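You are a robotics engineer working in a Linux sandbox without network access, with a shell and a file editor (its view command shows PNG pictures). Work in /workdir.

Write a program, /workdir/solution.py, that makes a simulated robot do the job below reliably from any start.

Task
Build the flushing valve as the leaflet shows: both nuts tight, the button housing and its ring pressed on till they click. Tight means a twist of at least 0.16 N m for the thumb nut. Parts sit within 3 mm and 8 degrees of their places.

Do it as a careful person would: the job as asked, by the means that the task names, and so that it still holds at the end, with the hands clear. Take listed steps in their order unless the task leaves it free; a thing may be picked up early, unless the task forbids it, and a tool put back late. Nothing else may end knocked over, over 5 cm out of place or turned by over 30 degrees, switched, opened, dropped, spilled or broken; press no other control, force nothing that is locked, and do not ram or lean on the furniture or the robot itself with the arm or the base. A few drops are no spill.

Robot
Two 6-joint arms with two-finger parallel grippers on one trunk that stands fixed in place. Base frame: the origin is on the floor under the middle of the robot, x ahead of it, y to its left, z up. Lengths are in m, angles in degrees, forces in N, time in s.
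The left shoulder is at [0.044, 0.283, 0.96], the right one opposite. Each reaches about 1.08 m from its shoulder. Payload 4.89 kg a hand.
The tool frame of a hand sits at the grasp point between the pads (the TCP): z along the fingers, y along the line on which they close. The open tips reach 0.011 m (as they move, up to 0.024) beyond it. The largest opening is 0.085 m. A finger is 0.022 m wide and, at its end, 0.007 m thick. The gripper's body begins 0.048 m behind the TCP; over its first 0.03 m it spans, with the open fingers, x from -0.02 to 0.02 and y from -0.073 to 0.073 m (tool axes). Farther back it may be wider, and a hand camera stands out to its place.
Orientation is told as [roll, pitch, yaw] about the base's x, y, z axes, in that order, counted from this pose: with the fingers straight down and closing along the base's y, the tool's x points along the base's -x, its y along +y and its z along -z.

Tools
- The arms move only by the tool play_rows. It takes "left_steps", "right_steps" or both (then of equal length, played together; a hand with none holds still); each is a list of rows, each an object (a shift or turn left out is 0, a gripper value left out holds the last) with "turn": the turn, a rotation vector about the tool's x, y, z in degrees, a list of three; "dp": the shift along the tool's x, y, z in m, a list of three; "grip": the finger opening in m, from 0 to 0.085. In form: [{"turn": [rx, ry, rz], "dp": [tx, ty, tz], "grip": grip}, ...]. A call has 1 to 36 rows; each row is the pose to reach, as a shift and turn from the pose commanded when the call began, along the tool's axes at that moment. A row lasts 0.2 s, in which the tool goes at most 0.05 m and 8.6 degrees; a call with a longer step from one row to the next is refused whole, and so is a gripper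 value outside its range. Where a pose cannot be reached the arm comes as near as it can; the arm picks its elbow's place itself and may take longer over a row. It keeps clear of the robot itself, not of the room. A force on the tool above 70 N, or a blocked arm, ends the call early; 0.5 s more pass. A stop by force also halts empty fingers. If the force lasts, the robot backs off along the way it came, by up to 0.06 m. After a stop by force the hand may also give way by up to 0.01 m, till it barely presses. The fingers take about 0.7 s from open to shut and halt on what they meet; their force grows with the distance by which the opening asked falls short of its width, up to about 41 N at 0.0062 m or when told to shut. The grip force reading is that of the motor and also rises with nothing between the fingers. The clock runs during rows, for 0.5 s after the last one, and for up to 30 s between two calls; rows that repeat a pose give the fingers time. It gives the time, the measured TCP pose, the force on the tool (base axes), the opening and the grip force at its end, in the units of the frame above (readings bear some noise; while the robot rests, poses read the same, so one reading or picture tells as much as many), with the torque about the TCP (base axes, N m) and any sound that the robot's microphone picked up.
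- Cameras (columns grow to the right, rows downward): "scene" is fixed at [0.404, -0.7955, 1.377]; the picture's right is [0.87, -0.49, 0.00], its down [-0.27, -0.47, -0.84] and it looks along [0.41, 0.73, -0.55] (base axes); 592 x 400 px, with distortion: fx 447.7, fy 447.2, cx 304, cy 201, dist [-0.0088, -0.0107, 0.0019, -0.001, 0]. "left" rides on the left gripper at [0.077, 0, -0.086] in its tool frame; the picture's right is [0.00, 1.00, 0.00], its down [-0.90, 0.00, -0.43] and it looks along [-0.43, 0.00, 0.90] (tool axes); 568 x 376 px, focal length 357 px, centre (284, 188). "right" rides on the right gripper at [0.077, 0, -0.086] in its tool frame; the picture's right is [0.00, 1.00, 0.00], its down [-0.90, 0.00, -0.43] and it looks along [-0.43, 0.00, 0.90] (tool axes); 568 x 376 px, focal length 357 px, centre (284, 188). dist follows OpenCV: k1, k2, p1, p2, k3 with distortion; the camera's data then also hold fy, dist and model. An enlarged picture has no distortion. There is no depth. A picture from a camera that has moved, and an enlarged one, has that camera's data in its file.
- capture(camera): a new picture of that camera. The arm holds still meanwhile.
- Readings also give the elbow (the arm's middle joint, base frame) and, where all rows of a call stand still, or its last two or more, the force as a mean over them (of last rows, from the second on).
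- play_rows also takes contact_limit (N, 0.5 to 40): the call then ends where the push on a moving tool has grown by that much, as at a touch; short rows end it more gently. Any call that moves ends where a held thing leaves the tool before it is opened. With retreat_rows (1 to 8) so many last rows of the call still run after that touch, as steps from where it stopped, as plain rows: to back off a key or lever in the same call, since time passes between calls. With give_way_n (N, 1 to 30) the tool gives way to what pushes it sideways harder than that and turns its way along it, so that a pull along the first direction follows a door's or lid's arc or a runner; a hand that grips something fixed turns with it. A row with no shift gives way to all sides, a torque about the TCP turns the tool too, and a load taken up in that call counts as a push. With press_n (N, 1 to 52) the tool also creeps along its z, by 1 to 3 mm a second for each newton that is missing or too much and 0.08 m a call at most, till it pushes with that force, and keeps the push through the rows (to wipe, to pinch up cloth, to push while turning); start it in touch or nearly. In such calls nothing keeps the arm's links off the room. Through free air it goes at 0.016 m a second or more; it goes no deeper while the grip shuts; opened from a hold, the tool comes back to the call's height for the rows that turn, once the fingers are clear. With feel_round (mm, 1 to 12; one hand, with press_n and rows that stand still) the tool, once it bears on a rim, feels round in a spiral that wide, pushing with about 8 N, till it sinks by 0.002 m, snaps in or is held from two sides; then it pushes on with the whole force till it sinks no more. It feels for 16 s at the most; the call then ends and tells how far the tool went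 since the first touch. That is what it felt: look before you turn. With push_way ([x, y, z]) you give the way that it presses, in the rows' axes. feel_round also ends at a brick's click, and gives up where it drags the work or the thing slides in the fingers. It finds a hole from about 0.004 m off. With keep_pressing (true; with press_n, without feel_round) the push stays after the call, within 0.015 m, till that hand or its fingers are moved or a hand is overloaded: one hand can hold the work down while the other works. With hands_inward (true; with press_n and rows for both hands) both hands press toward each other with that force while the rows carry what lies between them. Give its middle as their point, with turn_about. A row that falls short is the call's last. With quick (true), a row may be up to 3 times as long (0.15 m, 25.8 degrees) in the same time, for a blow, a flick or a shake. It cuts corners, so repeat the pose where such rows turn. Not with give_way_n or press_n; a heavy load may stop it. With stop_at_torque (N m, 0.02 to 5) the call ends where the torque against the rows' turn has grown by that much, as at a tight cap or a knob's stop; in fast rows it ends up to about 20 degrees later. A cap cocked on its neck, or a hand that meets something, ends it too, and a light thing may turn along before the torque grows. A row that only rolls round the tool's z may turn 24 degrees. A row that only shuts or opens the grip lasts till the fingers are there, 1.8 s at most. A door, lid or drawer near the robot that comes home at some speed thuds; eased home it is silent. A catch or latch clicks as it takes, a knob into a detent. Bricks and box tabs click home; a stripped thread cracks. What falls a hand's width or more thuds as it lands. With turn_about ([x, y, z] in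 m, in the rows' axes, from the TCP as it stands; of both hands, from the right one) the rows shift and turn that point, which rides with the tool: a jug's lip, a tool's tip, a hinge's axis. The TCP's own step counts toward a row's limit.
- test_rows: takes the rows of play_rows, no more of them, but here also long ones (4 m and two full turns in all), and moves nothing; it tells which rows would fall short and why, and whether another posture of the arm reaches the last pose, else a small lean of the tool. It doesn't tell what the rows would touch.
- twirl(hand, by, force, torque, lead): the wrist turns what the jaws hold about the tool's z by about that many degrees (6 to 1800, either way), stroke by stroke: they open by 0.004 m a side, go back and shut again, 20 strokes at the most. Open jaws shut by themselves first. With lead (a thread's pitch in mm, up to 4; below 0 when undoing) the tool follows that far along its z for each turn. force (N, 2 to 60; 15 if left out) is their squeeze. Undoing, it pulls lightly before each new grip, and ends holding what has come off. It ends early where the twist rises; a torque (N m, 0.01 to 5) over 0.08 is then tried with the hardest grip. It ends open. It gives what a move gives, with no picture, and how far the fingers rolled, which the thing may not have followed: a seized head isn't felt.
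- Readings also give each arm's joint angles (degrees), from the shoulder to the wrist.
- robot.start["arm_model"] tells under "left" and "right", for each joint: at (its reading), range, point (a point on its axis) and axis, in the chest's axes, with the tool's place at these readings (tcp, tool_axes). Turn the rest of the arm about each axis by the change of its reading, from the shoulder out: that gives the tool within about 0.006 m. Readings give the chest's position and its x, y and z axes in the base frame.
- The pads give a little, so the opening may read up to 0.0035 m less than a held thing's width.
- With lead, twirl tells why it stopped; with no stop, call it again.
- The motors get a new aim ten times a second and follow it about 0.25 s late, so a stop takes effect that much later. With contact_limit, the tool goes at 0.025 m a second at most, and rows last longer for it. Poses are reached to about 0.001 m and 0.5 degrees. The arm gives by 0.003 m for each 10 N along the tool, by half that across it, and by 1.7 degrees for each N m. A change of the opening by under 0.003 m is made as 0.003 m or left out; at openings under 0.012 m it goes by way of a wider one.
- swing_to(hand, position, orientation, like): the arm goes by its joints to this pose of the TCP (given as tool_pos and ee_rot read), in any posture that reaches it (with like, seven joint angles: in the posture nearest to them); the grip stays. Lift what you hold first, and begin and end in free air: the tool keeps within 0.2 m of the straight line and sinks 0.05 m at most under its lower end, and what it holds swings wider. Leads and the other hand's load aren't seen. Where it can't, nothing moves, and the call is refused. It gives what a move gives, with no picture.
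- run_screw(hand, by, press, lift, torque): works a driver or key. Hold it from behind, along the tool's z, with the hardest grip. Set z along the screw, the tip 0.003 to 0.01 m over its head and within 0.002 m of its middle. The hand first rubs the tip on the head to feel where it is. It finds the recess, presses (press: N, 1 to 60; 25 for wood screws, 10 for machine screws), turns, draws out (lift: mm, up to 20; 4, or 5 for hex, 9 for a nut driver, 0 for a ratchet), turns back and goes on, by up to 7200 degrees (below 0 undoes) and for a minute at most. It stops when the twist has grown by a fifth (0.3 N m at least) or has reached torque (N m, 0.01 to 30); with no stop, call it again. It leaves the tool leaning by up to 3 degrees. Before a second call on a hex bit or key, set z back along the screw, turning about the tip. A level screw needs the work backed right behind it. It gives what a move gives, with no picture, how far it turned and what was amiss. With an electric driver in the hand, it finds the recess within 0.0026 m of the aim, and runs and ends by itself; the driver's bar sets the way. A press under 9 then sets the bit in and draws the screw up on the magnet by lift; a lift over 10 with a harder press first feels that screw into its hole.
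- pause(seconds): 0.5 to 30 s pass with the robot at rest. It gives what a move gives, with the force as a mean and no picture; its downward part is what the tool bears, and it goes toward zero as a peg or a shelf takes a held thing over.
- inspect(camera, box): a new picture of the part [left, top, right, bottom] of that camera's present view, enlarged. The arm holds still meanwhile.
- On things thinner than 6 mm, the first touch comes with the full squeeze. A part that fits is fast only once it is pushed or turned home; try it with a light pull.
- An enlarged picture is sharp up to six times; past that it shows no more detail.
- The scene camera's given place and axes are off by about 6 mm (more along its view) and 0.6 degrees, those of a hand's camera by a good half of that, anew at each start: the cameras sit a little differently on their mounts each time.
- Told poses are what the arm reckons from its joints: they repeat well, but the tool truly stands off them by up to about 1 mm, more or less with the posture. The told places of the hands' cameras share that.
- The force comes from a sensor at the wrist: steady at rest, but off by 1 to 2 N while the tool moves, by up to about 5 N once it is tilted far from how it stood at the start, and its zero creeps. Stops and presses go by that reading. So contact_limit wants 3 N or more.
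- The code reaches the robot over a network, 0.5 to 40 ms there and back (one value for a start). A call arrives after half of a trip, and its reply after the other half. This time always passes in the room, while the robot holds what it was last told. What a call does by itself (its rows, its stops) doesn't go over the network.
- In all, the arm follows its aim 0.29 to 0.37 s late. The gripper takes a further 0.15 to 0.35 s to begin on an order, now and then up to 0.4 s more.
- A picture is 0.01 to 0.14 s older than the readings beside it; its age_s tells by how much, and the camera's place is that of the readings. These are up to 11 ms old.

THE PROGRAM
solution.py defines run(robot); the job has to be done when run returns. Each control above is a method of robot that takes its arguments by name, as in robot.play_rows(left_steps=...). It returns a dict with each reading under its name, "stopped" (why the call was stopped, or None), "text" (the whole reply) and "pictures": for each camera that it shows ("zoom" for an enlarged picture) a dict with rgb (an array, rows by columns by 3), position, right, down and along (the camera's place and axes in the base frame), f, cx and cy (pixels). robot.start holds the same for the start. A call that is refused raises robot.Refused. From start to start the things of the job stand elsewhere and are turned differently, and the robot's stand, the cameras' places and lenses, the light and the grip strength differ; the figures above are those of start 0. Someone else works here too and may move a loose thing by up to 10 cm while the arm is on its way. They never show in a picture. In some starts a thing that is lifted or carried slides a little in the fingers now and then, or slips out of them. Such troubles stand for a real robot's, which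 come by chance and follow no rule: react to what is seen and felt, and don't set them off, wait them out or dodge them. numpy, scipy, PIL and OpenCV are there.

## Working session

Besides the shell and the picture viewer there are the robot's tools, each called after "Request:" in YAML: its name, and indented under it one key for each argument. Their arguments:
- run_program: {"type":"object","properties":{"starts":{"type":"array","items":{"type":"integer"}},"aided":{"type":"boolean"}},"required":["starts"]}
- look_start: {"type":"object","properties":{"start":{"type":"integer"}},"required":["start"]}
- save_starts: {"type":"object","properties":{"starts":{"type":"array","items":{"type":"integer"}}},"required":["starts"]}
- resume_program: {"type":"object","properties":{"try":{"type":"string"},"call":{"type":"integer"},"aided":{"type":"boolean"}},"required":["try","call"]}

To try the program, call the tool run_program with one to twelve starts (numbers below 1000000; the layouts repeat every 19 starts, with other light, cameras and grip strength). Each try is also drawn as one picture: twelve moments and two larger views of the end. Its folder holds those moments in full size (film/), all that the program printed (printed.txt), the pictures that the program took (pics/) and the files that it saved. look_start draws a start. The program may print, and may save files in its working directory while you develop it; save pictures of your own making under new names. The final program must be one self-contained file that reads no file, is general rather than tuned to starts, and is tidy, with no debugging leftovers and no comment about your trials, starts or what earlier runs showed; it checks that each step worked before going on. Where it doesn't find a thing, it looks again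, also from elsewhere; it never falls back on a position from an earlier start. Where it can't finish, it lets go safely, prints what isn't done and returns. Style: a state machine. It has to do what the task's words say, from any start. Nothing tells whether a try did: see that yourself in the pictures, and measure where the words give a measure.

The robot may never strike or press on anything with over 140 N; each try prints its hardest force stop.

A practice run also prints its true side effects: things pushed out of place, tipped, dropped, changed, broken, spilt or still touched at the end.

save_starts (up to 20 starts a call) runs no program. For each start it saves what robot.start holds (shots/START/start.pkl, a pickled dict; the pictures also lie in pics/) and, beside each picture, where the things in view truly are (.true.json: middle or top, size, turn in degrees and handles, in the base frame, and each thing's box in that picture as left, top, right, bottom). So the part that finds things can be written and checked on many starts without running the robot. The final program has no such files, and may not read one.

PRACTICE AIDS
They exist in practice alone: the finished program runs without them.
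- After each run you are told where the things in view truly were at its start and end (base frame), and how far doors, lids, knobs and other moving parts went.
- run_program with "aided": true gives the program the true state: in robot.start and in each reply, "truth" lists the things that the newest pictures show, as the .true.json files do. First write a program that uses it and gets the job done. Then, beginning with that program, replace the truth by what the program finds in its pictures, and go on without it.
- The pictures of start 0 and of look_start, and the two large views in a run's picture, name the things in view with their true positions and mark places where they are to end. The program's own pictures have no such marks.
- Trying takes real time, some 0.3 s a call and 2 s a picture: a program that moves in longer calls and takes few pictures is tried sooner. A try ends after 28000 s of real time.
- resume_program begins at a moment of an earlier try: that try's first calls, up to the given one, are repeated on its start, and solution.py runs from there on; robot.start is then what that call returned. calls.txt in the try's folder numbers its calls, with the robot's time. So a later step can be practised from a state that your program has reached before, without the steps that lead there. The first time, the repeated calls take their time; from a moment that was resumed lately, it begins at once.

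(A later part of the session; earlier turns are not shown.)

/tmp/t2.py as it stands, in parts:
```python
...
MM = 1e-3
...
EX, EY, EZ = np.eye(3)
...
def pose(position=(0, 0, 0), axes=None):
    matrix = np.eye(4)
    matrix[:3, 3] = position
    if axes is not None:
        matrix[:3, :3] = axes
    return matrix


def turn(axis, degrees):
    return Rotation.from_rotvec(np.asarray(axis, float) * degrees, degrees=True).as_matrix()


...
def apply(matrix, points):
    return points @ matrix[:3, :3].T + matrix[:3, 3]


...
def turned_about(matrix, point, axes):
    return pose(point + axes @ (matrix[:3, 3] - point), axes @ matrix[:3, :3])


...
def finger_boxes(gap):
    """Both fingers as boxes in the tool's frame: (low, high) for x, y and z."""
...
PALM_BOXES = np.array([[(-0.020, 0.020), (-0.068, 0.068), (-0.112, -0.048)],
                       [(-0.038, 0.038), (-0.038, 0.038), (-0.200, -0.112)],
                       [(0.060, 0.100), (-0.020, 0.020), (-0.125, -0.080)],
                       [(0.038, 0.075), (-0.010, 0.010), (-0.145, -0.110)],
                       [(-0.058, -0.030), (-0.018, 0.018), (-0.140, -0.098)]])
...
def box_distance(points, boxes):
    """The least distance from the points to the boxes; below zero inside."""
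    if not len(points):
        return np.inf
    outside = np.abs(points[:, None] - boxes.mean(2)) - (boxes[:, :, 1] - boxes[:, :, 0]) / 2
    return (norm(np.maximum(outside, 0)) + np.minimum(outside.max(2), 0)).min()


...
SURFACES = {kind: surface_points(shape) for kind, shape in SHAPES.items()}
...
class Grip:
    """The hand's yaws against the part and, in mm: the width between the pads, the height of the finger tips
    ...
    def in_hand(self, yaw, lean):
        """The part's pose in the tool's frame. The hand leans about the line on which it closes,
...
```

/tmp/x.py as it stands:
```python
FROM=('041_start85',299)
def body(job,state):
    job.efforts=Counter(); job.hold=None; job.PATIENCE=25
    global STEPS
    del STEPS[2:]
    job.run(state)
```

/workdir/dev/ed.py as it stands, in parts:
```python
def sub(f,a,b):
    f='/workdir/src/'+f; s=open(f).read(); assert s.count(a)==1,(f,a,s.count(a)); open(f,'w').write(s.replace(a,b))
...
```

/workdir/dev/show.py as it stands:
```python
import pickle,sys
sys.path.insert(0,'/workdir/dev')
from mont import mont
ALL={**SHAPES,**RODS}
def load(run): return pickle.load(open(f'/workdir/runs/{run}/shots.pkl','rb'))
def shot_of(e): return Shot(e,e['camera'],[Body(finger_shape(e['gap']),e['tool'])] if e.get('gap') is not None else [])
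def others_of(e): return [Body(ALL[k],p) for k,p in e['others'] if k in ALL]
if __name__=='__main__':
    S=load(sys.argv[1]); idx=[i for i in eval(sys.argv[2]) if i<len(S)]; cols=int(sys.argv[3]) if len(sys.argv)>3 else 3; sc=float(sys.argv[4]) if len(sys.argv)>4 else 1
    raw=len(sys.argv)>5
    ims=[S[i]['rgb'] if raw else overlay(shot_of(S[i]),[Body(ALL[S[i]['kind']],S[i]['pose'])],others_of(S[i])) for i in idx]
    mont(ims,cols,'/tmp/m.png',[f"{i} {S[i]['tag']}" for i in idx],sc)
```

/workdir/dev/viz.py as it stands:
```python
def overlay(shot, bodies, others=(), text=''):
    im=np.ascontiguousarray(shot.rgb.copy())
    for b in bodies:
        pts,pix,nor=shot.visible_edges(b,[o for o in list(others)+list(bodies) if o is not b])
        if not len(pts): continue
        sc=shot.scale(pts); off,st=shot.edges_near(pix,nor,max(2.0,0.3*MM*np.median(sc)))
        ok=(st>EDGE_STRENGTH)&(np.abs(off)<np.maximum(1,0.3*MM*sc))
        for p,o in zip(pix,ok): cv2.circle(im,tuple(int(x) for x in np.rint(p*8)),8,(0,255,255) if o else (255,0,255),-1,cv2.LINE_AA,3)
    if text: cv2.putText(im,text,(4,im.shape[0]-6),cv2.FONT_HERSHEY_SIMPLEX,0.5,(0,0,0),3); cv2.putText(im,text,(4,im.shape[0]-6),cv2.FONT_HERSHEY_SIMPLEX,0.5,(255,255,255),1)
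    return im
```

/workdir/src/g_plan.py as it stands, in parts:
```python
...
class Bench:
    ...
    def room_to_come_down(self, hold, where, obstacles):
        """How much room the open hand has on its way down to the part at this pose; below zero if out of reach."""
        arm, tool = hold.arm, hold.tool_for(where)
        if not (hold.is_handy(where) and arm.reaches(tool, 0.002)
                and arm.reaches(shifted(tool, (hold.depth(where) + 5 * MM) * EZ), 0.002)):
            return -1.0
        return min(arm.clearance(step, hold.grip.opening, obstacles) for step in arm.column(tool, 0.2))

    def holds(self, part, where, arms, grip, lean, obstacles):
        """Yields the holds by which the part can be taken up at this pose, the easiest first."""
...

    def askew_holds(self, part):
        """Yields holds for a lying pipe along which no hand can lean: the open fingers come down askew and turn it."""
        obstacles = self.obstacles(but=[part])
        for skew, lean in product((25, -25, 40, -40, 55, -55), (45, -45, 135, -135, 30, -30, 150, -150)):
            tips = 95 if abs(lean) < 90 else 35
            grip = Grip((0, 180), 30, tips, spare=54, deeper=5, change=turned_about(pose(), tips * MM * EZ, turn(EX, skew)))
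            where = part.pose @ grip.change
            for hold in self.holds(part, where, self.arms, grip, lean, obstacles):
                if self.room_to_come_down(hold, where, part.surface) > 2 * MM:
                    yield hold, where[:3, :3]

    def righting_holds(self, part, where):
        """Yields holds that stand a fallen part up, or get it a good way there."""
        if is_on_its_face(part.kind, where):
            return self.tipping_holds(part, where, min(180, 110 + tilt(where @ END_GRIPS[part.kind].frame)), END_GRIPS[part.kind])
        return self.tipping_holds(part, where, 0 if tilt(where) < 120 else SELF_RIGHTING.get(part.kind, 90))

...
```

```bash
cd /workdir && grep -v "    fit.*sup 0.[0-4]" runs/042_start85/log.txt | cut -c1-220 | head -120
```

```text
[ 413.5 #299] SURVEY 
[ 417.3 #302]     fit0 ? sup 0.90 c 0.89 d [ 0.3 -0.4  0.6] r [-0.2 -0.  29.9] at [ 840.  -176.5  741.4]
[ 431.1 #314]     fit4 pipe sup 0.91 c 0.59 d [ 9.2  7.2 -1.4] r [-1.7  1.  -0.9] at [1097.4  211.   760.3]
[ 431.1 #314]     fit5 pipe sup 0.92 c 0.68 d [4.2 2.4 8. ] r [ 9.8  1.1 -2.7] at [1101.6  212.5  757.6]
[ 431.1 #314]     fit6 pipe sup 0.70 c 0.34 d [-59.3 -96.6  -0.8] r [-0.7  0.4 -0.9] at [1036.   111.   759.4]
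[ 431.1 #314]     fit7 pipe sup 0.91 c 0.63 d [ 1.3 -5.2  5.7] r [ 9.2  1.4 -3.4] at [1102.9  205.8  753. ]
[ 431.1 #314]     fit8 pipe sup 0.76 c 0.52 d [-61.8 -91.1   4.2] r [-1.3  0.8 -1.6] at [1037.5  118.1  761.9]
[ 458.6 #335]     found [('pipe', array([1098.,  216.,  763.]), 88)]
[ 458.6 #335] PLAN 
[ 458.6 #335]     -> PICK ('pipe', 'left', 45) [0.946 0.262] 0.3s
[ 458.6 #335] PICK pipe left
[ 470.4 #341]   SETBACK the pipe is not where it was
[ 470.4 #341] RECOVER pipe left
[ 474.7 #343] PLAN 
[ 474.7 #343]     -> SURVEY None [0.946 0.262] 0.0s
[ 474.7 #343] SURVEY 
[ 485.4 #348]     fit11 ? sup 0.91 c 0.89 d [-0.2 -0.1  0. ] r [-0.2  0.1 30.1] at [ 839.8 -176.6  740.8]
[ 485.4 #350]     fit14 pipe sup 0.54 c 0.28 d [ -0.3  -3.  217.7] r [-0.1  0.4 -0. ] at [ 845.7 -190.1 1028. ]
[ 485.4 #350]     fit15 pipe sup 0.62 c 0.40 d [ -2.4 -19.5   7.9] r [12.7 -0.3  0. ] at [ 843.3 -197.2 1034.5]
[ 485.4 #350]     fit17 pipe sup 0.63 c 0.40 d [  0.3 -11.4   0.5] r [11.5  1.4 11.9] at [ 843.6 -196.2 1033.7]
[ 503.1 #364]     fit24 pipe sup 0.85 c 0.70 d [-58.  -90.3   0.5] r [  0.3   0.5 174.5] at [1030.2  108.6  762.2]
[ 503.1 #364]     fit25 pipe sup 0.88 c 0.77 d [-1.1 -1.7 -8.6] r [12. -0.  0.] at [1029.1  108.7  763.6]
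[ 503.1 #364]     fit26 pipe sup 0.52 c 0.46 d [3.9 6.2 0.2] r [ 0.1 -0.1  0.1] at [1036.5  118.   762.1]
[ 503.1 #364]     fit27 pipe sup 0.87 c 0.76 d [-0.1 -1.8 -9.9] r [12.  0.  0.] at [1029.   108.7  763.7]
[ 503.1 #364]     fit28 pipe sup 0.53 c 0.47 d [ 4.7  6.1 -0.9] r [ 0.1 -0.1  0. ] at [1036.2  118.   762.5]
[ 529.0 #382]     found [('pipe', array([1029.,  109.,  763.]), 93)]
[ 529.0 #382] PLAN 
[ 529.0 #382]     -> PICK ('pipe', 'left', 135) [0.882 0.169] 0.3s
[ 529.0 #382] PICK pipe left
[ 542.5 #388]     fit29 pipe sup 0.83 c 0.53 d [ 6.5 -4.9  0.4] r [-0.   0.   7.8] at [1029.9  108.7  763.6]
[ 542.5 #388]     fit30 pipe sup 0.87 c 0.79 d [-0.4 -1.9 -7.5] r [10.6  1.  -0.3] at [1029.5  108.6  766.1]
[ 542.5 #388]     fit31 pipe sup 0.58 c 0.42 d [62.3 86.7 -7.5] r [-0.9  0.6 -0.1] at [1094.5  198.7  755.9]
[ 542.5 #388]     fit32 pipe sup 0.86 c 0.81 d [ 0.  -1.9 -8.7] r [11.7  0.2 -0.1] at [1029.5  108.9  767.3]
[ 542.5 #388]     fit33 pipe sup 0.56 c 0.40 d [63.5 88.  -9.6] r [ 0.4 -0.2  0.1] at [1095.3  199.8  756.2]
[ 546.8 #391]     fit34 pipe sup 0.89 c 0.75 d [ 0.8  0.5 -3.4] r [ 1.3 -0.9  0.3] at [1030.3  109.1  763. ]
[ 551.6 #395]     grip 42.0 of 30 force 56.8
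[ 551.6 #395]   SETBACK the pipe is not in the fingers
[ 551.6 #395] RECOVER pipe left
[ 556.7 #397] PLAN 
[ 556.7 #397]     -> SURVEY None [0.882 0.169] 0.0s
[ 556.7 #397] SURVEY 
[ 570.4 #403]     fit35 ? sup 0.86 c 0.84 d [0.2 0.3 0. ] r [-0.2 -0.  29.9] at [ 840.  -176.2  740.9]
[ 570.4 #405]     fit40 pipe sup 0.82 c 0.79 d [ 0.2 -0.2  7.1] r [-3.1 -4.9  0.1] at [ 825.  -166.4  844.4]
[ 570.4 #405]     fit41 pipe sup 0.85 c 0.81 d [ -0.1 -12.2   2.2] r [ 11.8  -3.3 -11.6] at [ 824.9 -166.4  844.6]
[ 570.4 #405]     fit42 pipe sup 0.51 c 0.43 d [-0.  -0.1  0.1] r [-0.2 -0.3 -0. ] at [ 825.3 -166.8  840.5]
[ 570.4 #405]     fit43 pipe sup 0.85 c 0.82 d [ -0.  -12.3   2.1] r [14.1 -1.6 -0.1] at [ 824.9 -166.4  844.4]
[ 570.4 #405]     fit44 pipe sup 0.65 c 0.61 d [ 0.4 -0.4 -4.1] r [0.2 0.2 0. ] at [ 825.8 -167.   836.6]
[ 585.1 #415]     fit45 pipe sup 0.80 c 0.72 d [-103.3  -12.8    0.5] r [-6.000e-01 -1.000e-01 -1.441e+02] at [1033.1  132.2  762.2]
[ 585.1 #415]     fit46 pipe sup 0.88 c 0.82 d [-0.3 -1.2 -6.7] r [14.3  1.7 -0.4] at [1032.8  132.5  762.6]
[ 585.1 #415]     fit47 pipe sup 0.72 c 0.63 d [87.6 62.4 -7.6] r [-0.6  0.8 -0.8] at [1124.   197.   754.4]
[ 585.1 #415]     fit48 pipe sup 0.87 c 0.81 d [-0.4 -0.9 -6.4] r [14.1  2.  -0.7] at [1032.5  133.1  763.5]
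[ 585.1 #415]     fit49 pipe sup 0.72 c 0.63 d [87.9 62.2 -8. ] r [-0.6  0.8 -0.8] at [1123.9  197.   754.4]
[ 612.7 #436]     found [('pipe', array([1032.,  133.,  763.]), 94)]
[ 612.7 #436] PLAN 
[ 612.7 #436]     -> PICK ('pipe', 'left', 135) [0.892 0.164] 0.4s
[ 612.7 #436] PICK pipe left
[ 626.1 #442]     fit50 pipe sup 0.89 c 0.78 d [ 5.8 -8.2 -0.5] r [ 0.2 -0.3  8. ] at [1034.   131.4  762.9]
[ 626.1 #442]     fit51 pipe sup 0.89 c 0.78 d [ 0.  -1.5 -7.2] r [12.  0. -0.] at [1034.   131.4  762.8]
[ 626.1 #442]     fit52 pipe sup 0.64 c 0.47 d [86.9 62.9 -6.3] r [-0.  0. -0.] at [1124.1  196.7  756.3]
[ 630.0 #445]     fit53 pipe sup 0.87 c 0.60 d [ 0.4  0.4 -0.8] r [-0.2  0.2 -0. ] at [1034.4  131.8  762.3]
[ 634.1 #448]     grip 42.0 of 30 force 57.7
[ 634.1 #448]   SETBACK the pipe is not in the fingers
[ 634.1 #448] RECOVER pipe left
[ 640.0 #450] PLAN 
[ 640.0 #450]     -> SURVEY None [0.892 0.164] 0.0s
[ 640.0 #450] SURVEY 
[ 653.7 #456]     fit54 ? sup 0.90 c 0.89 d [-0.4 -0.   0.4] r [-0.2  0.  30. ] at [ 839.6 -176.3  741.2]
[ 673.7 #472]     fit74 pipe sup 0.90 c 0.80 d [-97.9 -52.7   0.1] r [3.000e-01 1.000e-01 1.755e+02] at [1036.   145.5  761.8]
[ 673.7 #472]     fit75 pipe sup 0.95 c 0.91 d [-0.6 -1.2 -4.4] r [12.   0.1 -0. ] at [1035.4  145.6  762.6]
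[ 673.7 #472]     fit76 pipe sup 0.64 c 0.51 d [6.2 3.4 0.6] r [ 0.2 -0.5  0.2] at [1045.8  150.6  762.2]
[ 673.7 #472]     fit77 pipe sup 0.97 c 0.94 d [ 0.5 -1.3 -5.9] r [ 2.3 -4.6  1.1] at [1035.8  145.5  762. ]
[ 673.7 #472]     fit78 pipe sup 0.65 c 0.51 d [ 6.7  3.3 -0. ] r [ 0.3 -0.6  0.2] at [1045.6  150.6  762.4]
[ 697.7 #490]     found [('pipe', array([1035.,  146.,  763.]), 93)]
[ 697.7 #490] PLAN 
[ 697.7 #490]     -> PICK ('pipe', 'left', 135) [0.883 0.169] 0.4s
[ 697.7 #490] PICK pipe left
[ 709.6 #496]     fit79 pipe sup 0.95 c 0.88 d [ 3.4 -7.2 -1.3] r [-0.  0.  8.] at [1035.4  145.7  761.9]
[ 713.0 #499]     fit80 pipe sup 0.99 c 0.98 d [ 2.3 -0.1 -1.2] r [ 0. -0.  0.] at [1035.9  145.6  762. ]
[ 717.0 #502]     grip 42.0 of 30 force 57.4
[ 717.0 #502]   SETBACK the pipe is not in the fingers
[ 717.0 #502] RECOVER pipe left
[ 722.5 #504] PLAN 
[ 722.5 #504]     -> SURVEY None [0.883 0.169] 0.0s
[ 722.5 #504] SURVEY 
[ 733.2 #509]     fit81 ? sup 0.90 c 0.89 d [ 0.2 -0.2 -0.2] r [-0.2  0.1 30. ] at [ 839.9 -176.5  740.6]
[ 733.2 #511]     fit87 pipe sup 0.54 c 0.40 d [-1.5 -4.3 -1.3] r [-1.7  0.  -0. ] at [ 846.  -177.8  783.6]
[ 733.2 #511]     fit89 pipe sup 0.52 c 0.40 d [ -0.  -11.7   4.1] r [11.4  0.  -0. ] at [ 846.  -177.7  783.6]
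[ 733.2 #511]     fit90 pipe sup 0.66 c 0.34 d [  -4.4  -26.4 -104.8] r [-0.7 -0.  -0. ] at [ 841.7 -205.1  674.9]
[ 751.5 #524]     fit92 pipe sup 0.95 c 0.94 d [-105.8  -30.9    1.1] r [  -0.7   -0.4 -177.1] at [1038.7  158.7  762.7]
[ 751.5 #524]     fit93 pipe sup 0.95 c 0.94 d [-0.5 -1.2 -3. ] r [ 1.1 -3.2  1. ] at [1038.2  158.6  763.5]
[ 751.5 #524]     fit94 pipe sup 0.61 c 0.47 d [6.4 2.2 0.8] r [ 0.4 -1.1 -0. ] at [1048.9  162.1  763.3]
[ 751.5 #524]     fit101 pipe sup 0.50 c 0.42 d [  0.2 -11.8   3.9] r [10.3  1.2 -5.3] at [1046.1  160.1  754.1]
[ 776.2 #542]     found [('pipe', array([1038.,  159.,  763.]), 94)]
[ 776.2 #542] PLAN 
[ 776.2 #542]     -> PICK ('pipe', 'left', 135) [0.877 0.173] 0.4s
[ 776.2 #542] PICK pipe left
[ 787.7 #548]     fit103 pipe sup 0.95 c 0.88 d [ 2.4 -7.7 -1.2] r [ 0.  -0.1  8. ] at [1038.6  158.6  762.2]
[ 791.1 #551]     fit104 pipe sup 0.99 c 0.97 d [ 1.9 -0.3 -1.2] r [-0.  0. -0.] at [1039.1  158.5  762. ]
[ 796.2 #555]     grip 42.0 of 30 force 56.4
[ 796.2 #555]   SETBACK the pipe is not in the fingers
[ 796.2 #555] RECOVER pipe left
[ 801.7 #557] PLAN 
[ 801.7 #557]     -> SURVEY None [0.877 0.173] 0.0s
[ 801.7 #557] SURVEY 
[ 812.3 #562]     fit105 ? sup 0.87 c 0.85 d [-0.1  0.4  0.2] r [-0.2  0.  30.1] at [ 839.8 -176.1  741. ]
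[ 826.3 #574]     fit111 pipe sup 0.85 c 0.75 d [-100.7   20.1    0.2] r [-4.000e-01  1.000e-01 -1.538e+02] at [1043.8  170.5  761.9]
[ 826.3 #574]     fit112 pipe sup 0.96 c 0.94 d [-4.3  3.5  4.2] r [12.1 -0.2  0.5] at [1039.5  175.   768.4]
[ 826.3 #574]     fit113 pipe sup 0.57 c 0.50 d [7.1 1.9 0.2] r [ 0.1 -0.3  0.2] at [1054.7  173.2  761.9]
[ 826.3 #574]     fit114 pipe sup 0.95 c 0.93 d [-1.   0.2 -0.9] r [12.  -0.1  0.1] at [1038.4  176.1  769.9]
[ 826.3 #574]     fit115 pipe sup 0.63 c 0.43 d [3.8 5.2 4.2] r [-0.1  0.8  0.5] at [1047.2  181.   772.3]
[ 854.4 #595]     found [('pipe', array([1039.,  175.,  768.]), 93)]
[ 854.4 #595] PLAN 
[ 854.4 #595]     -> FINISH None [0.877 0.173] 0.0s
[ 854.4 #595] FINISH 
```

View /workdir/runs/042_start85/film.png

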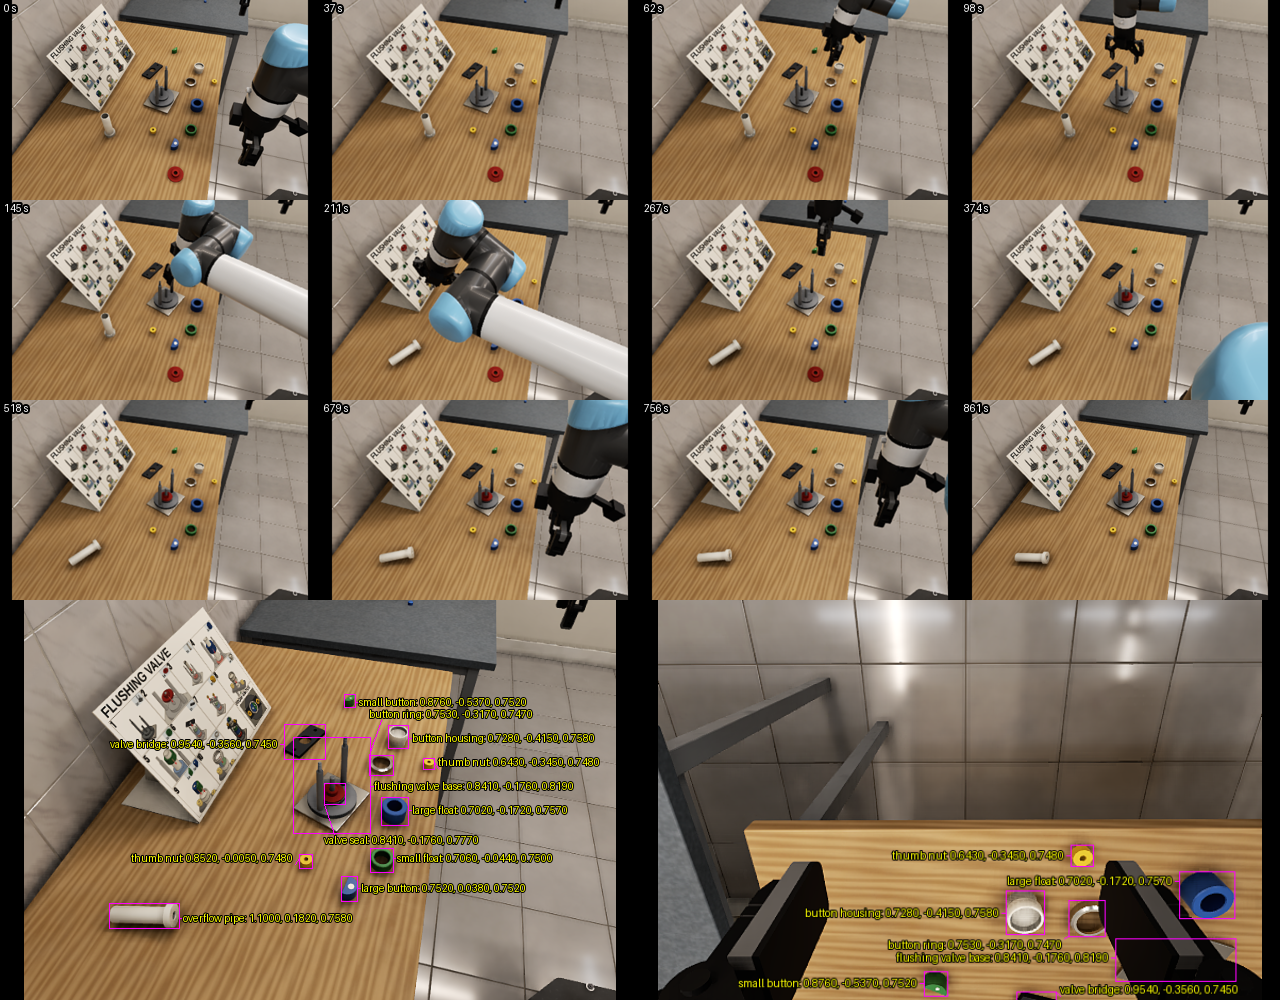

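```bash
cd /workdir && grep -n '"pipe"' src/b_shapes.py src/f_survey.py; cat src/d_hand.py | sed -n 1,85p; cat dev/tip.sh; cat dev/t9.py | head -40
```

```text
src/b_shapes.py:152:    "pipe": Shape().circles((21.1, 0), (21.1, 11.5), (15.1, 111.5), (12.1, 113), (8, 0))
src/f_survey.py:8:COLOURS = {"base": Colour.PLAIN, "seal": Colour.RED, "pipe": Colour.PLAIN, "large float": Colour.BLUE,
src/f_survey.py:15:TIPPED = {"seal": (180,), "pipe": (93,), "large float": (90,), "small float": (90,), "bridge": (),

# ---------------------------------------------------------------- the hand and the room it needs

DOWN = np.diag([-1.0, 1.0, -1.0])
OPEN = 0.085
CAMERA_MOUNT = pose((0.077, 0, -0.086), turn(EY, -25.5) @ turn(EZ, 90))


def finger_tip(gap):
    """How far the finger tips reach beyond the TCP; they swing forward as they close."""
    return np.sqrt(0.0575 ** 2 - (gap / 2 - 0.0054) ** 2) - 0.0329


def tool_axes(yaw, lean=(0, 0, 0)):
    """The fingers down, turned by yaw, and then leant by the given turn (degrees, about a level axis)."""
    return turn(lean, 1) @ turn(EZ, yaw) @ DOWN


def yaw_and_lean(axes):
    lean = swing(-EZ, axes[:, 2])
    return heading(lean.T @ axes @ -EX), turn_vector(lean)


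def finger_boxes(gap):
    """Both fingers as boxes in the tool's frame: (low, high) for x, y and z."""
    half, tip = gap / 2, finger_tip(gap)
    boxes = np.array([[(-0.011, 0.011), (half, half + 0.0075), (tip - 0.038, tip)],
                      [(-0.0075, 0.0075), (half + 0.007, half + 0.0145), (tip - 0.040, tip - 0.002)],
                      [(-0.018, 0.018), (half - 0.002, half + 0.031), (tip - 0.075, tip - 0.038)]])
    mirrored = boxes.copy()
    mirrored[:, 1] = -boxes[:, 1, ::-1]
    return np.vstack([boxes, mirrored])


PALM_BOXES = np.array([[(-0.020, 0.020), (-0.068, 0.068), (-0.112, -0.048)],
                       [(-0.038, 0.038), (-0.038, 0.038), (-0.200, -0.112)],
                       [(0.060, 0.100), (-0.020, 0.020), (-0.125, -0.080)],
                       [(0.038, 0.075), (-0.010, 0.010), (-0.145, -0.110)],
                       [(-0.058, -0.030), (-0.018, 0.018), (-0.140, -0.098)]])


def finger_shape(gap):
    shape = Shape()
    for box in finger_boxes(gap):
        shape.box(*(box + [-0.0007, 0.0007]) / MM)
    return shape


def box_corners(boxes):
    return boxes[:, [0, 1, 2], list(product((0, 1), repeat=3))].reshape(-1, 3)


def lowest_finger(tool, gap):
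    return apply(tool, box_corners(finger_boxes(gap)))[:, 2].min()


def box_distance(points, boxes):
    """The least distance from the points to the boxes; below zero inside."""
    if not len(points):
        return np.inf
    outside = np.abs(points[:, None] - boxes.mean(2)) - (boxes[:, :, 1] - boxes[:, :, 0]) / 2
    return (norm(np.maximum(outside, 0)) + np.minimum(outside.max(2), 0)).min()


def segment_distance(points, a, b):
    share = np.clip((points - a) @ (b - a) / ((b - a) @ (b - a)), 0, 1)
    return norm(points - a - share[:, None] * (b - a)).min(initial=np.inf)


def surface_points(shape, spacing=0.005):
    """Points all over the outside of a shape."""
    points = []
    for solid in shape.solids:
        rim = solid.outline[:len(solid.outline) // 2]
        rim = np.vstack([np.linspace(a, b, 1 + int(norm(b - a) / spacing), endpoint=False)
                         for a, b in zip(rim, np.roll(rim, -1, 0))])
        middle, height = rim.mean(0), solid.high - solid.low
        points += [rim + z * EZ for z in np.linspace(0, height, 2 + int(height / spacing))]
        points += [middle + (rim - middle) * share + height * EZ for share in (0.33, 0.67)]
    points = np.vstack(points)
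    return points[np.unique(np.rint(points / (0.7 * spacing)), axis=0, return_index=True)[1]]


SURFACES = {kind: surface_points(shape) for kind, shape in SHAPES.items()}

#!/bin/bash
cd /workdir; cat src/*.py dev/truth.py <(sed '/^if __name__/,$d' dev/t2.py) dev/t8.py > /tmp/t8.py; (timeout 550 python3 /tmp/t8.py "$1" $3 > /tmp/o1 2>&1 & timeout 550 python3 /tmp/t8.py "$2" $3 > /tmp/o2 2>&1; wait); cat /tmp/o1 /tmp/o2 | grep -c " OK "; cat /tmp/o1 /tmp/o2 | grep -v " OK " | cut -c1-200; grep -c DRAG /tmp/o1 /tmp/o2; cat /tmp/o1 /tmp/o2 | awk '{print $NF}' | sort -n | tail -3
# dry run of the carries: heights, clearance, compute time
from scipy.spatial import cKDTree
def setpose(arm,T,gap):
    r=arm.link.readings; r[f'{arm.side}_tool_pos']=T[:3,3]; r[f'{arm.side}_ee_rot']=Rotation.from_matrix(T[:3,:3]@DOWN).as_euler('xyz',degrees=True); r[f'{arm.side}_finger_gap']=gap
def carry(j,goal):
    h=j.hold; a=h.arm; b=j.bench
    for o in j.arms: setpose(o,o.rest,OPEN)
    setpose(a,a.drawn_in(shifted(h.tool_for(h.part.pose),0.015*EZ)),h.grip.width*MM); j.holding=True
    path=[]
    def go(*goals,shift=0.042,**k):
        path.extend(s for x,y in zip((a.tool,*goals),goals) for s in a.line(x,y,shift))
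    a.go=go; a.pause=lambda *x:None
    t0=time.process_time(); j.travel(a,goal); dt=time.process_time()-t0; j.holding=False
    obs=b.obstacles(but=[h.part]); tree=cKDTree(b.surfaces(but=[h.part]))
    # lagged path
    fine=[s for x,y in zip([a.tool]+path,path) for s in (a.line(x,y,1,999)[0:0]+[pose(x[:3,3]*.5+y[:3,3]*.5,y[:3,:3]),y])]
    p=a.tool[:3,3]; lag=[]
    for s in fine: p=p+0.55*(s[:3,3]-p); lag.append(pose(p,s[:3,:3]))
    hand=min(a.clearance(s,a.gap,obs) for s in fine+lag); load=min(tree.query(apply(s@h.in_hand,SURFACES[h.part.kind]))[0].min() for s in fine+lag)
    foot=np.array([apply(s@h.in_hand,h.part.shape.outline)[:,2].min()-TABLE_Z for s in path])
    return len(path),foot.mean(),foot.max(),(foot>0.1).sum(),hand,load,dt,max(a.posture(s).stretch for s in path)
def dry(k):
    j=Job(FakeRobot(k)); b=j.bench; R=[]
    P=layout(k); b.base=[p for p in P if p.kind=='base'][0]; b.loose=[p for p in P if p.kind!='base']; b.table=BoxTable(P); j.surveyed=True
    for _ in range(40):
        st=j.plan(); h=j.hold
        if st is State.FINISH: break
        if st is State.CALIBRATE: h.arm.calibrated_from=h.arm.distance_to(b.base.place)
        elif st is State.DRAW_BASE: b.move_valve(b.drawn(h,b.post_shift(h,j.base_spot)))
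        elif j.set_down_at is not None:
            R.append((0,*carry(j,h.arm.drawn_in(shifted(h.tool_for(j.set_down_at),0.04*EZ))))); h.part.pose=j.set_down_at
        else:
            seat,look=b.way_in(h,j.step); R.append((1,*carry(j,look))); h.part.pose=seat; j.count_as_fitted(h.part)
    R=np.array(R); S,A=R[R[:,0]==0],R[R[:,0]==1]
    print(k,'shift max foot',np.round(S[:,3]*1000).astype(int),'| aim rows %.0f high rows %.1f mean foot %.0f | hand %.1f load %.1f dt %.2f stretch %.3f'%(A[:,1].mean(),A[:,4].mean(),A[:,2].mean()*1000,R[:,5].min()*1000,R[:,6].min()*1000,R[:,7].max(),R[:,8].max()),flush=True)
for k in eval(sys.argv[1]): dry(k)
```

```bash
cd /workdir && cat src/e_arm.py
```

```text
# ---------------------------------------------------------------- the arms

class Setback(Exception):
    """A step did not work; the state machine looks again and tries anew."""


class Link:
    """The robot, its newest readings, and whether a click has been heard."""

    def __init__(self, robot):
        self.robot, self.readings, self.clicked = robot, dict(robot.start), False

    def call(self, control, **arguments):
        try:
            reply = getattr(self.robot, control)(**arguments)
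        except self.robot.Refused as refusal:
            raise Setback(f"{control} was refused: {refusal}") from refusal
        self.readings.update(reply)
        self.clicked |= any(sound in str(reply.get("heard")) for sound in ("snap", "click"))
        return reply


@dataclass
class Posture:
    """What an arm has to do to reach a tool pose."""
    stretch: float
    heading: float
    roll: float
    bones: list


class Arm:
    UPPER_ARM, FOREARM, WRIST_OFFSET, WRIST, HAND = 0.425, 0.392, 0.134, 0.100, 0.242
    MAX_STRETCH, MAX_ROLL = 0.808, 168
    ROW_SHIFT, ROW_TURN, ROWS = 0.042, 7.5, 20

    def __init__(self, link, side):
        self.link, self.side = link, side
        self.sign = 1 if side == "left" else -1
        self.shoulder = np.add(link.readings["chest position"], link.readings["arm_model"][side]["point"][0])
        self.wide = link.readings["pictures"][side]
        self.mount = CAMERA_MOUNT
        self.table_z = TABLE_Z
        self.calibrated_from = np.inf
        self.rest = pose(self.shoulder + [0.38, 0.08 * self.sign, 0.12], DOWN)

    def _read(self, name):
        return np.array(self.link.readings[f"{self.side}_{name}"], float)

    @property
    def tool(self):
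        return pose(self._read("tool_pos"), Rotation.from_euler("xyz", self._read("ee_rot"), degrees=True).as_matrix() @ DOWN)

    @property
    def gap(self):
        return float(self._read("finger_gap"))

    @property
    def force(self):
        return self._read("contact_force")

    @property
    def squeezes(self):
        return self._read("grasp_force") > 2

    def distance_to(self, point):
        return norm((point - self.shoulder)[:2])

    def posture(self, tool):
        wrist = tool[:3, 3] - self.HAND * tool[:3, 2]
        offset = np.degrees(np.arcsin(min(1, self.WRIST_OFFSET / self.distance_to(wrist))))
        arm_heading = heading(wrist - self.shoulder) + self.sign * offset
        ahead, inward = direction(arm_heading), direction(arm_heading - 90 * self.sign)
        link = unit(np.cross(tool[:3, 2], np.cross(EZ, ahead)))
        knuckle = wrist - self.WRIST * link
        forearm_end = knuckle - self.WRIST_OFFSET * inward
        stretch = norm(forearm_end - self.shoulder)
        along = (forearm_end - self.shoulder) / stretch
        out = min(self.UPPER_ARM, (stretch ** 2 + self.UPPER_ARM ** 2 - self.FOREARM ** 2) / (2 * stretch))
        elbow = self.shoulder + along * out + np.cross(along, np.cross(EZ, ahead)) * np.sqrt(self.UPPER_ARM ** 2 - out ** 2)
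        roll = np.degrees(np.arctan2(np.cross(link, tool[:3, 0]) @ tool[:3, 2], -link @ tool[:3, 0]))
        bones = [(tool[:3, 3] - 0.19 * tool[:3, 2], wrist), (wrist, knuckle), (knuckle, forearm_end), (forearm_end, elbow)]
        return Posture(stretch, arm_heading, roll, bones)

    def reaches(self, tool, spare=0.0):
        posture = self.posture(tool)
        return (0.25 < posture.stretch < self.MAX_STRETCH - spare and abs(posture.roll) < self.MAX_ROLL
                and abs(tool[:3, 2] @ direction(posture.heading + 90)) < 0.88)

    def drawn_in(self, tool):
        """The pose, drawn toward the shoulder as far as it takes to reach it."""
        inward = -direction(heading(tool[:3, 3] - self.shoulder))
        while self.posture(tool).stretch > self.MAX_STRETCH - 0.004 and self.distance_to(tool[:3, 3]) > 0.4:
            tool = shifted(tool, 0.005 * inward)
        return tool

    def column(self, tool, rise):
        """Poses from this one upward, drawn in where the arm would not reach them."""
        return [self.drawn_in(shifted(tool, z * EZ)) for z in np.linspace(0, rise, 2 + int(rise / 0.04))]

    def clearance(self, tool, gap, obstacles):
        """The least distance from the hand and the forearm to the obstacles and the table, up to 0.03 m."""
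        boxes = np.vstack([finger_boxes(gap), PALM_BOXES])
        corners, bones = box_corners(boxes), self.posture(tool).bones
        near = apply(inverse(tool), obstacles)
        near = near[np.all((near > corners.min(0) - 0.03) & (near < corners.max(0) + 0.03), axis=1)]
        tall = obstacles[obstacles[:, 2] > np.min(bones, axis=(0, 1))[2] - 0.09]
        return min(0.03, box_distance(near, boxes),
                   apply(tool, box_corners(PALM_BOXES))[:, 2].min() - self.table_z,
                   np.min(bones, axis=(0, 1))[2] - 0.06 - self.table_z,
                   *(segment_distance(tall, a, b) - 0.06 for a, b in bones))

    def line(self, start, end, shift=ROW_SHIFT, twist=ROW_TURN):
        """Poses along the straight way from start to end; the wrist rolls the way round that it can."""
        (yaw, lean), (end_yaw, end_lean) = yaw_and_lean(start[:3, :3]), yaw_and_lean(end[:3, :3])
        before, after = self.posture(start), self.posture(end)
        about = after.heading - before.heading + after.roll - before.roll
        spin = about + wrapped(end_yaw - yaw - about)
        way = end[:3, 3] - start[:3, 3]
        count = int(max(norm(way) / shift, (abs(spin) + norm(end_lean - lean)) / twist)) + 1
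        return [pose(start[:3, 3] + way * share, tool_axes(yaw + spin * share, lean + (end_lean - lean) * share))
                for share in np.arange(1, count + 1) / count]

    def play(self, rows, **options):
        return self.link.call("play_rows", **{f"{self.side}_steps": rows}, **options)

    def move(self, *goals, shift=ROW_SHIFT, gap=None, **options):
        """Goes straight from goal to goal; tells whether it got to the last without being stopped."""
        steps = [step for start, end in zip((self.tool, *goals), goals) for step in self.line(start, end, shift)]
        for first in range(0, len(steps), self.ROWS):
            back = inverse(self.tool)
            rows = [{"dp": (back @ step)[:3, 3].tolist(), "turn": turn_vector((back @ step)[:3, :3]).tolist()}
                    for step in steps[first:first + self.ROWS]]
            if gap is not None:
                rows = [dict(row, grip=float(gap)) for row in rows]
            if self.play(rows, **options)["stopped"]:
                return False
        return True

    def go(self, *goals, **options):
        """A move that nothing should stop."""
        if not self.move(*goals, **options):
            raise Setback(f"the {self.side} arm was stopped: {self.link.readings['stopped']}")
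        if norm((self.tool - goals[-1])[:3, 3]) > 0.01:
            raise Setback(f"the {self.side} arm fell short")

    def pause(self, seconds=0.5):
        self.link.call("pause", seconds=seconds)

    def settle_at(self, goal, tolerance=0.25 * MM):
        """Goes to a goal close by and takes out what the arm falls short."""
        for _ in range(3):
            arrived = self.move(goal, shift=0.02)
            if not arrived or norm((self.tool - goal)[:3, 3]) < tolerance:
                break
        return arrived

    def grip(self, gap):
        self.play([{"grip": float(np.clip(gap, 0, OPEN))}])

    def push(self, force, **options):
        """Pushes along the fingers, and eases off again."""
        self.play([{}] * 12, press_n=force, **options)
        self.play([{}] * 12, press_n=3)

    def _shot(self, picture, held):
        tool = self.tool
        blockers = [Body(finger_shape(self.gap), tool)] + list(held)
        return Shot(picture, tool @ self.mount, blockers)

    def capture(self):
        return self._shot(self.link.call("capture", camera=self.side)["pictures"][self.side], ())

    def zoom(self, points, border, held=()):
        """An enlarged picture of the part of the view that shows the points and a border (m) round them."""
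        wide = self.wide
        size = np.array(wide["rgb"].shape[1::-1])
        own = apply(inverse(self.tool @ self.mount), points)
        depth = np.maximum(own[:, 2:], 0.02)
        pixels = wide["f"] * own[:, :2] / depth + [wide["cx"], wide["cy"]]
        low = np.clip((pixels - wide["f"] * border / depth).min(0), 0, size)
        high = np.clip((pixels + wide["f"] * border / depth).max(0), 0, size)
        half = size / 2 * np.clip(((high - low) / size).max(), 0.17, 1)
        middle = np.clip((low + high) / 2, half, size - half)
        box = [int(round(edge)) for edge in (*(middle - half), *(middle + half))]
        return self._shot(self.link.call("inspect", camera=self.side, box=box)["pictures"]["zoom"], held)
```

```bash
cd /workdir && cat dev/run.sh; cat > /tmp/c.py <<'EOF'
S=SURFACES['pipe']; fl=S[(S[:,2]<0.0117)]
for lean in (120,135,150):
    print(lean,[(t,round(box_distance(apply(Grip((0,),30,t,deeper=5).in_hand(0,lean),fl),np.vstack([finger_boxes(0.030),PALM_BOXES]))*1000,1)) for t in range(35,80,5)])
EOF
dev/run.sh /tmp/c.py; ls /tmp/*.py | head -50
```

```text
#!/bin/bash
# dev/run.sh script.py args : runs script with src + dev helpers
cd /workdir; f=$1; shift; (cat src/*.py dev/viz.py dev/truth.py dev/dims.py; sed '/^if __name__/,$d' dev/show.py; cat $f) > /tmp/_run_$$.py; python3 /tmp/_run_$$.py "$@"; rm /tmp/_run_$$.py
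120 [(35, np.float64(-3.3)), (40, np.float64(-1.6)), (45, np.float64(0.3)), (50, np.float64(0.5)), (55, np.float64(1.5)), (60, np.float64(5.5)), (65, np.float64(9.6)), (70, np.float64(13.8)), (75, np.float64(18.1))]
135 [(35, np.float64(-3.3)), (40, np.float64(-3.3)), (45, np.float64(-3.6)), (50, np.float64(-3.6)), (55, np.float64(-3.6)), (60, np.float64(-2.1)), (65, np.float64(-0.1)), (70, np.float64(2.3)), (75, np.float64(5.2))]
150 [(35, np.float64(-3.3)), (40, np.float64(-5.0)), (45, np.float64(-6.8)), (50, np.float64(-7.4)), (55, np.float64(-6.8)), (60, np.float64(-6.3)), (65, np.float64(-5.9)), (70, np.float64(-5.3)), (75, np.float64(-6.8))]
/tmp/a.py
/tmp/b.py
/tmp/c.py
/tmp/d1.py
/tmp/e.py
/tmp/h_job_old.py
/tmp/k.py
/tmp/q.py
/tmp/s.py
/tmp/s1.py
/tmp/s2.py
/tmp/show.py
/tmp/sl.py
/tmp/sq.py
/tmp/t2.py
/tmp/t3.py
/tmp/t8.py
/tmp/t9.py
/tmp/x.py
```

```bash
cd /workdir && ls -lt /tmp/*.py | head -8; for f in $(ls -t /tmp/*.py | grep -v "/c.py\|/x.py\|t2.py" | head -3); do echo "== $f"; head -40 $f | cut -c1-240; done; cat dev/k.sh
```

```text
-rw-r--r-- 1 agent agent    238 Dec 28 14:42 /tmp/c.py
-rw-r--r-- 1 agent agent    158 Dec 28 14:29 /tmp/x.py
-rw-r--r-- 1 agent agent 105095 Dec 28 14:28 /tmp/t2.py
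-rw-r--r-- 1 agent agent   5276 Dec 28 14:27 /tmp/e.py
-rw-r--r-- 1 agent agent   1078 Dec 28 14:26 /tmp/b.py
-rw-r--r-- 1 agent agent    800 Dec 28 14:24 /tmp/a.py
-rw-r--r-- 1 agent agent 101598 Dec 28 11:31 /tmp/t9.py
-rw-r--r-- 1 agent agent    455 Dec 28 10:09 /tmp/s2.py
== /tmp/e.py
from ed import *
s=open('/workdir/src/h_job.py').read()
a=s.index("    def search_valve(self, found):"); b=s.index("    def search_view(self")
new='''    def search_valve(self, found):
        """Finds the valve again and adds it to what is found, and so the step's part if that lies on it.
        A button that keeps the next part from going in may have been knocked; it is then to be fitted again."""
        bench, place = self.bench, self.bench.base.place
        arm = min(self.arms, key=lambda arm: (arm.calibrated_from, arm.distance_to(place)))
        yaw = heading(place - arm.shoulder) + (0, 50, -50)[self.searches % 3]
        self.travel(arm, arm.drawn_in(pose(place + 0.24 * EZ, tool_axes(yaw))), OPEN)
        self.locate_valve(arm, 0.03, within=30)
        if self.jams == self.MOST_JAMS and is_button(bench.valve[-1].kind) and not self.last_part_sits(arm):
            self.fallen.add(bench.fitted.pop().kind)
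            self.jams = 0
        found[:] = bench.valve + [part for part in found if part.kind != "base" and part not in bench.fitted]
        high = bench.base.place[2] + (self.step.z - 10) * MM
        if self.step.kind in self.fallen & set(bench.missing(found)) and all(part.foot < high for part in found[len(bench.valve):]):
            found += self.search_seat(arm, found)

    def last_part_sits(self, arm):
        part, step = self.bench.fitted[-1], STEPS[len(self.bench.fitted) - 1]
        with suppress(Setback):
            return self.bench.sits(Part(part.kind, self.locate(arm, part, 0.003).pose), step)
        return False

    def search_seat(self, arm, known):
        """The step's part, as a list, if it hangs over its seat or, if it is a button, lies in the housing."""
        step, kind = self.step, self.step.kind
        shape, seat = SHAPES[kind], self.bench.base.pose @ step.seat
        attitudes = [[shifted(seat, z * MM * EZ) for z in np.arange(0, step.entry - step.z + 2, 3)]]
        attitudes += [[resting(kind, seat[:3, 3] + z * MM * EZ, turn(EZ, yaw) @ turn(EY, angle))
                       for yaw, z in product(range(0, 360, 10), (0, 6, 12))] for angle in (0, *TIPPED[kind]) if is_button(kind)]
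        shot = arm.zoom(np.vstack([apply(guess, shape.outline) for guess in chain(*attitudes)]), 0.012)
        view = View(arm.capture(), ())
        fits = [climb(shot, shape, match(shot, shape, guesses, 0.012, ANY_WAY, known, tries=10), known) for guesses in attitudes]
        parts = [Part(kind, fit.pose) for fit in sorted(fits, key=Match.merit) if fit.certainty > self.CERTAIN_FALLEN]
        return [part for part in parts if view.shows_colour_of(part)][-1:]

'''
open('/workdir/src/h_job.py','w').write(s[:a]+new+s[b:])
== /tmp/b.py
import sys,pickle
sys.path.insert(0,'/workdir/dev')
from mont import mont
exec(open('/workdir/dev/viz.py').read())
j,s=kept('041_start75',446); b=j.bench
S=pickle.load(open('/workdir/runs/041_start75/shots.pkl','rb')); e=S[136]
shot=Shot(e,e['camera'],[Body(finger_shape(e['gap']),e['tool'])]); part=b.fitted.pop(); shape=part.shape
seat=b.base.pose@STEPS[8].seat; ims=[]
for a in TIPPED['small button']:
    G=[shifted(resting('small button',seat[:3,3],turn(EZ,y)@turn(EY,a)),z*MM*EZ) for y in range(0,360,10) for z in (0,6,12)]
    f0=match(shot,shape,G,0.012,ANY_WAY,b.valve,tries=10); f=climb(shot,shape,f0,b.valve); p=Part('small button',f.pose); print(a,f0.support,f.support,f.certainty,tilt(f.pose),np.round(p.middle,3))
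    ims.append(overlay(shot,[Body(shape,f.pose)],b.valve))
    if f.certainty>0.66:
        b.loose.append(p); r=b.hold_to_shift(p,b.base.place,STEPS[8]); b.loose.pop(); print(r and (r[0].grip.width,r[0].grip.tips,r[0].depth(p.pose),round(tilt(r[1])),round(angle_between(r[0].tool_for(p.pose)[:3,2],-EZ))))
mont(ims,3,'/tmp/m.png',['a','b','c'],0.8)
== /tmp/a.py
j,s=kept('041_start85',299); b=j.bench
pipe=[p for p in b.loose if p.kind=='pipe'][0]
t=time.time(); r=b.hold_to_shift(pipe,b.base.place,j.step); print('real case',r and (r[0].arm.side,r[0].grip.tips,np.round(turn_vector(r[0].grip.change[:3,:3])),np.round(r[1][:3,3],3),round(angle_between(r[0].tool_for(r[1])[:3,2],-EZ))),tim
arm=b.arms[0]; b.arms=[arm]; b.loose=[pipe]; b.table.obstacles=np.zeros((0,3))
for d in (0.92,0.96,1.0,1.04,1.08,1.12):
    row=''
    for h in range(0,360,15):
        pipe.pose=resting('pipe',np.array([arm.shoulder[0]+d,arm.shoulder[1],TABLE_Z]),turn(EZ,h)@turn(EY,93))
        row+='R' if first(b.righting_holds(pipe,pipe.pose)) else 't' if first(b.tipping_holds(pipe,pipe.pose,90)) else 'a' if first(b.askew_holds(pipe)) else '.'
    print(d,row,flush=True)
#!/bin/bash
# dev/k.sh script.py : runs with src + hooks' loader; kept(run,call) gives (job,state)
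cd /workdir; (cat src/*.py dev/truth.py; sed -n '/^def _undill/,/return U/p' dev/hooks.py; echo "import pickle as _pk
def kept(run,call):
    j,s,st=_undill(_pk.load(open(f'/workdir/runs/{run}/kept.pkl','rb'))[call]); return j,s
class Dev(Job): pass"; cat $1) > /tmp/_k_$$.py; shift; python3 /tmp/_k_$$.py "$@"; rm /tmp/_k_$$.py
```

```bash
cd /workdir && cat > /tmp/e.py <<'EOF'
from ed import *
sub('g_plan.py','''        for skew, lean in product((25, -25, 40, -40, 55, -55), (45, -45, 135, -135, 30, -30, 150, -150)):
            tips = 95 if abs(lean) < 90 else 35
''','''        for skew, (lean, tips), sign in product((25, -25, 40, -40, 55, -55), ((45, 95), (135, 72), (30, 95)), (1, -1)):
''')
sub('g_plan.py','''            for hold in self.holds(part, where, self.arms, grip, lean, obstacles):
                if self.room_to_come_down(hold, where, part.surface)''','''            for hold in self.holds(part, where, self.arms, grip, sign * lean, obstacles):
                if self.room_to_come_down(hold, where, part.surface)''')
EOF
PYTHONPATH=dev python3 /tmp/e.py; time dev/k.sh /tmp/a.py
```

```text
real case None 0.32093119621276855
0.92 tttttRRRRRRRRRRRRRRRtttt
0.96 ttttttRRRRRRRRRRRRRttttt
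1.0 tttttaaaRRRRRRRRRaa.tttt
1.04 ttt...aaaRRRRRRRaa...ttt
1.08 ........aaaRRRaaa.......
1.12 ........................
real	0m12.508s
user	0m12.435s
sys	0m0.102s
```

```bash
cd /workdir && cat > /tmp/e.py <<'EOF'
from ed import *
s=open('/workdir/src/g_plan.py').read()
a=s.index("    def askew_holds"); b=s.index("    def righting_holds")
new='''    def askew_holds(self, part):
        """Yields holds on either end of a lying pipe along which no hand can lean:
        the open fingers come down askew, and turn it as they close."""
        obstacles = self.obstacles(but=[part])
        ends = ((45, 30, 95), (135, 42, 30), (30, 30, 95), (150, 42, 30))
        for skew, (lean, width, tips), sign in product((0, 25, -25, 40, -40, 55, -55), ends, (1, -1)):
            change = turned_about(pose(), tips * MM * EZ, turn(EX, skew))
            grip, where = Grip((0, 180), width, tips, spare=84 - width, deeper=5, change=change), part.pose @ change
            for hold in self.holds(part, where, self.arms, grip, sign * lean, obstacles):
                if self.room_to_come_down(hold, where, part.surface) > 2 * MM:
                    yield hold, where[:3, :3]

'''
open('/workdir/src/g_plan.py','w').write(s[:a]+new+s[b:])
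EOF
PYTHONPATH=dev python3 /tmp/e.py; time dev/k.sh /tmp/a.py; dev/build.sh dev/truth.py dev/hooks.py dev/resume.py /tmp/x.py
```

```text
real case ('left', 30, array([40.,  0.,  0.]), array([0.882, 0.169, 0.762]), 43) 0.30073046684265137
0.92 tttttRRRRRRRRRRRRRRRtttt
0.96 ttttttRRRRRRRRRRRRRttttt
1.0 tttttaaaRRRRRRRRRaaatttt
1.04 tttaaaaaaRRRRRRRaaaaattt
1.08 aaaaa...aaaRRRaaa...aaaa
1.12 ........................
real	0m12.630s
user	0m12.589s
sys	0m0.089s
```

Request:
resume_program:
  try: "041_start85"
  call: 299

```text
start 85: the program ran to its end; ended at 1167 s after 514 calls; force stops 0; side effects: none; picture: runs/043_start85/film.png
truly, at the start (base frame, m): flushing valve base middle [0.862, -0.182, 0.819], turned 79.0 degrees; valve seal middle [0.728, 0.146, 0.747], turned -68.0 degrees; overflow pipe middle [1.015, 0.043, 0.796], turned -30.0 degrees; large float middle [0.702, -0.172, 0.757], turned -133.0 degrees; small float middle [0.706, -0.044, 0.75], turned 17.0 degrees; valve bridge middle [0.954, -0.356, 0.745], turned 70.0 degrees; large button middle [0.752, 0.038, 0.752], turned -8.0 degrees; small button middle [0.876, -0.537, 0.752], turned 151.0 degrees; thumb nut middle [0.852, -0.005, 0.748], turned 78.0 degrees; thumb nut middle [0.643, -0.345, 0.748], turned -154.0 degrees; button housing middle [0.728, -0.415, 0.758], turned -107.0 degrees; button ring middle [0.753, -0.317, 0.747], turned 137.0 degrees
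truly, at the end (base frame, m): flushing valve base middle [0.841, -0.176, 0.819], turned 69.0 degrees; valve seal middle [0.841, -0.176, 0.777], turned -81.0 degrees; overflow pipe middle [0.869, 0.216, 0.758], turned -170.0 degrees; large float middle [0.702, -0.172, 0.757], turned -133.0 degrees; small float middle [0.706, -0.044, 0.75], turned 17.0 degrees; valve bridge middle [0.954, -0.356, 0.745], turned 70.0 degrees; large button middle [0.752, 0.038, 0.752], turned -8.0 degrees; small button middle [0.876, -0.537, 0.752], turned 151.0 degrees; thumb nut middle [0.852, -0.005, 0.748], turned 78.0 degrees; thumb nut middle [0.643, -0.345, 0.748], turned -154.0 degrees; button housing middle [0.728, -0.415, 0.758], turned -107.0 degrees; button ring middle [0.753, -0.317, 0.747], turned 137.0 degrees
pick: the pipe is not where it was
set_down: the left arm was stopped: stopped in row 4 (left hand): the held thing left the tool; the commanded pose is now the measured one
pick: the pipe is not where it was
Not done: pipe
```

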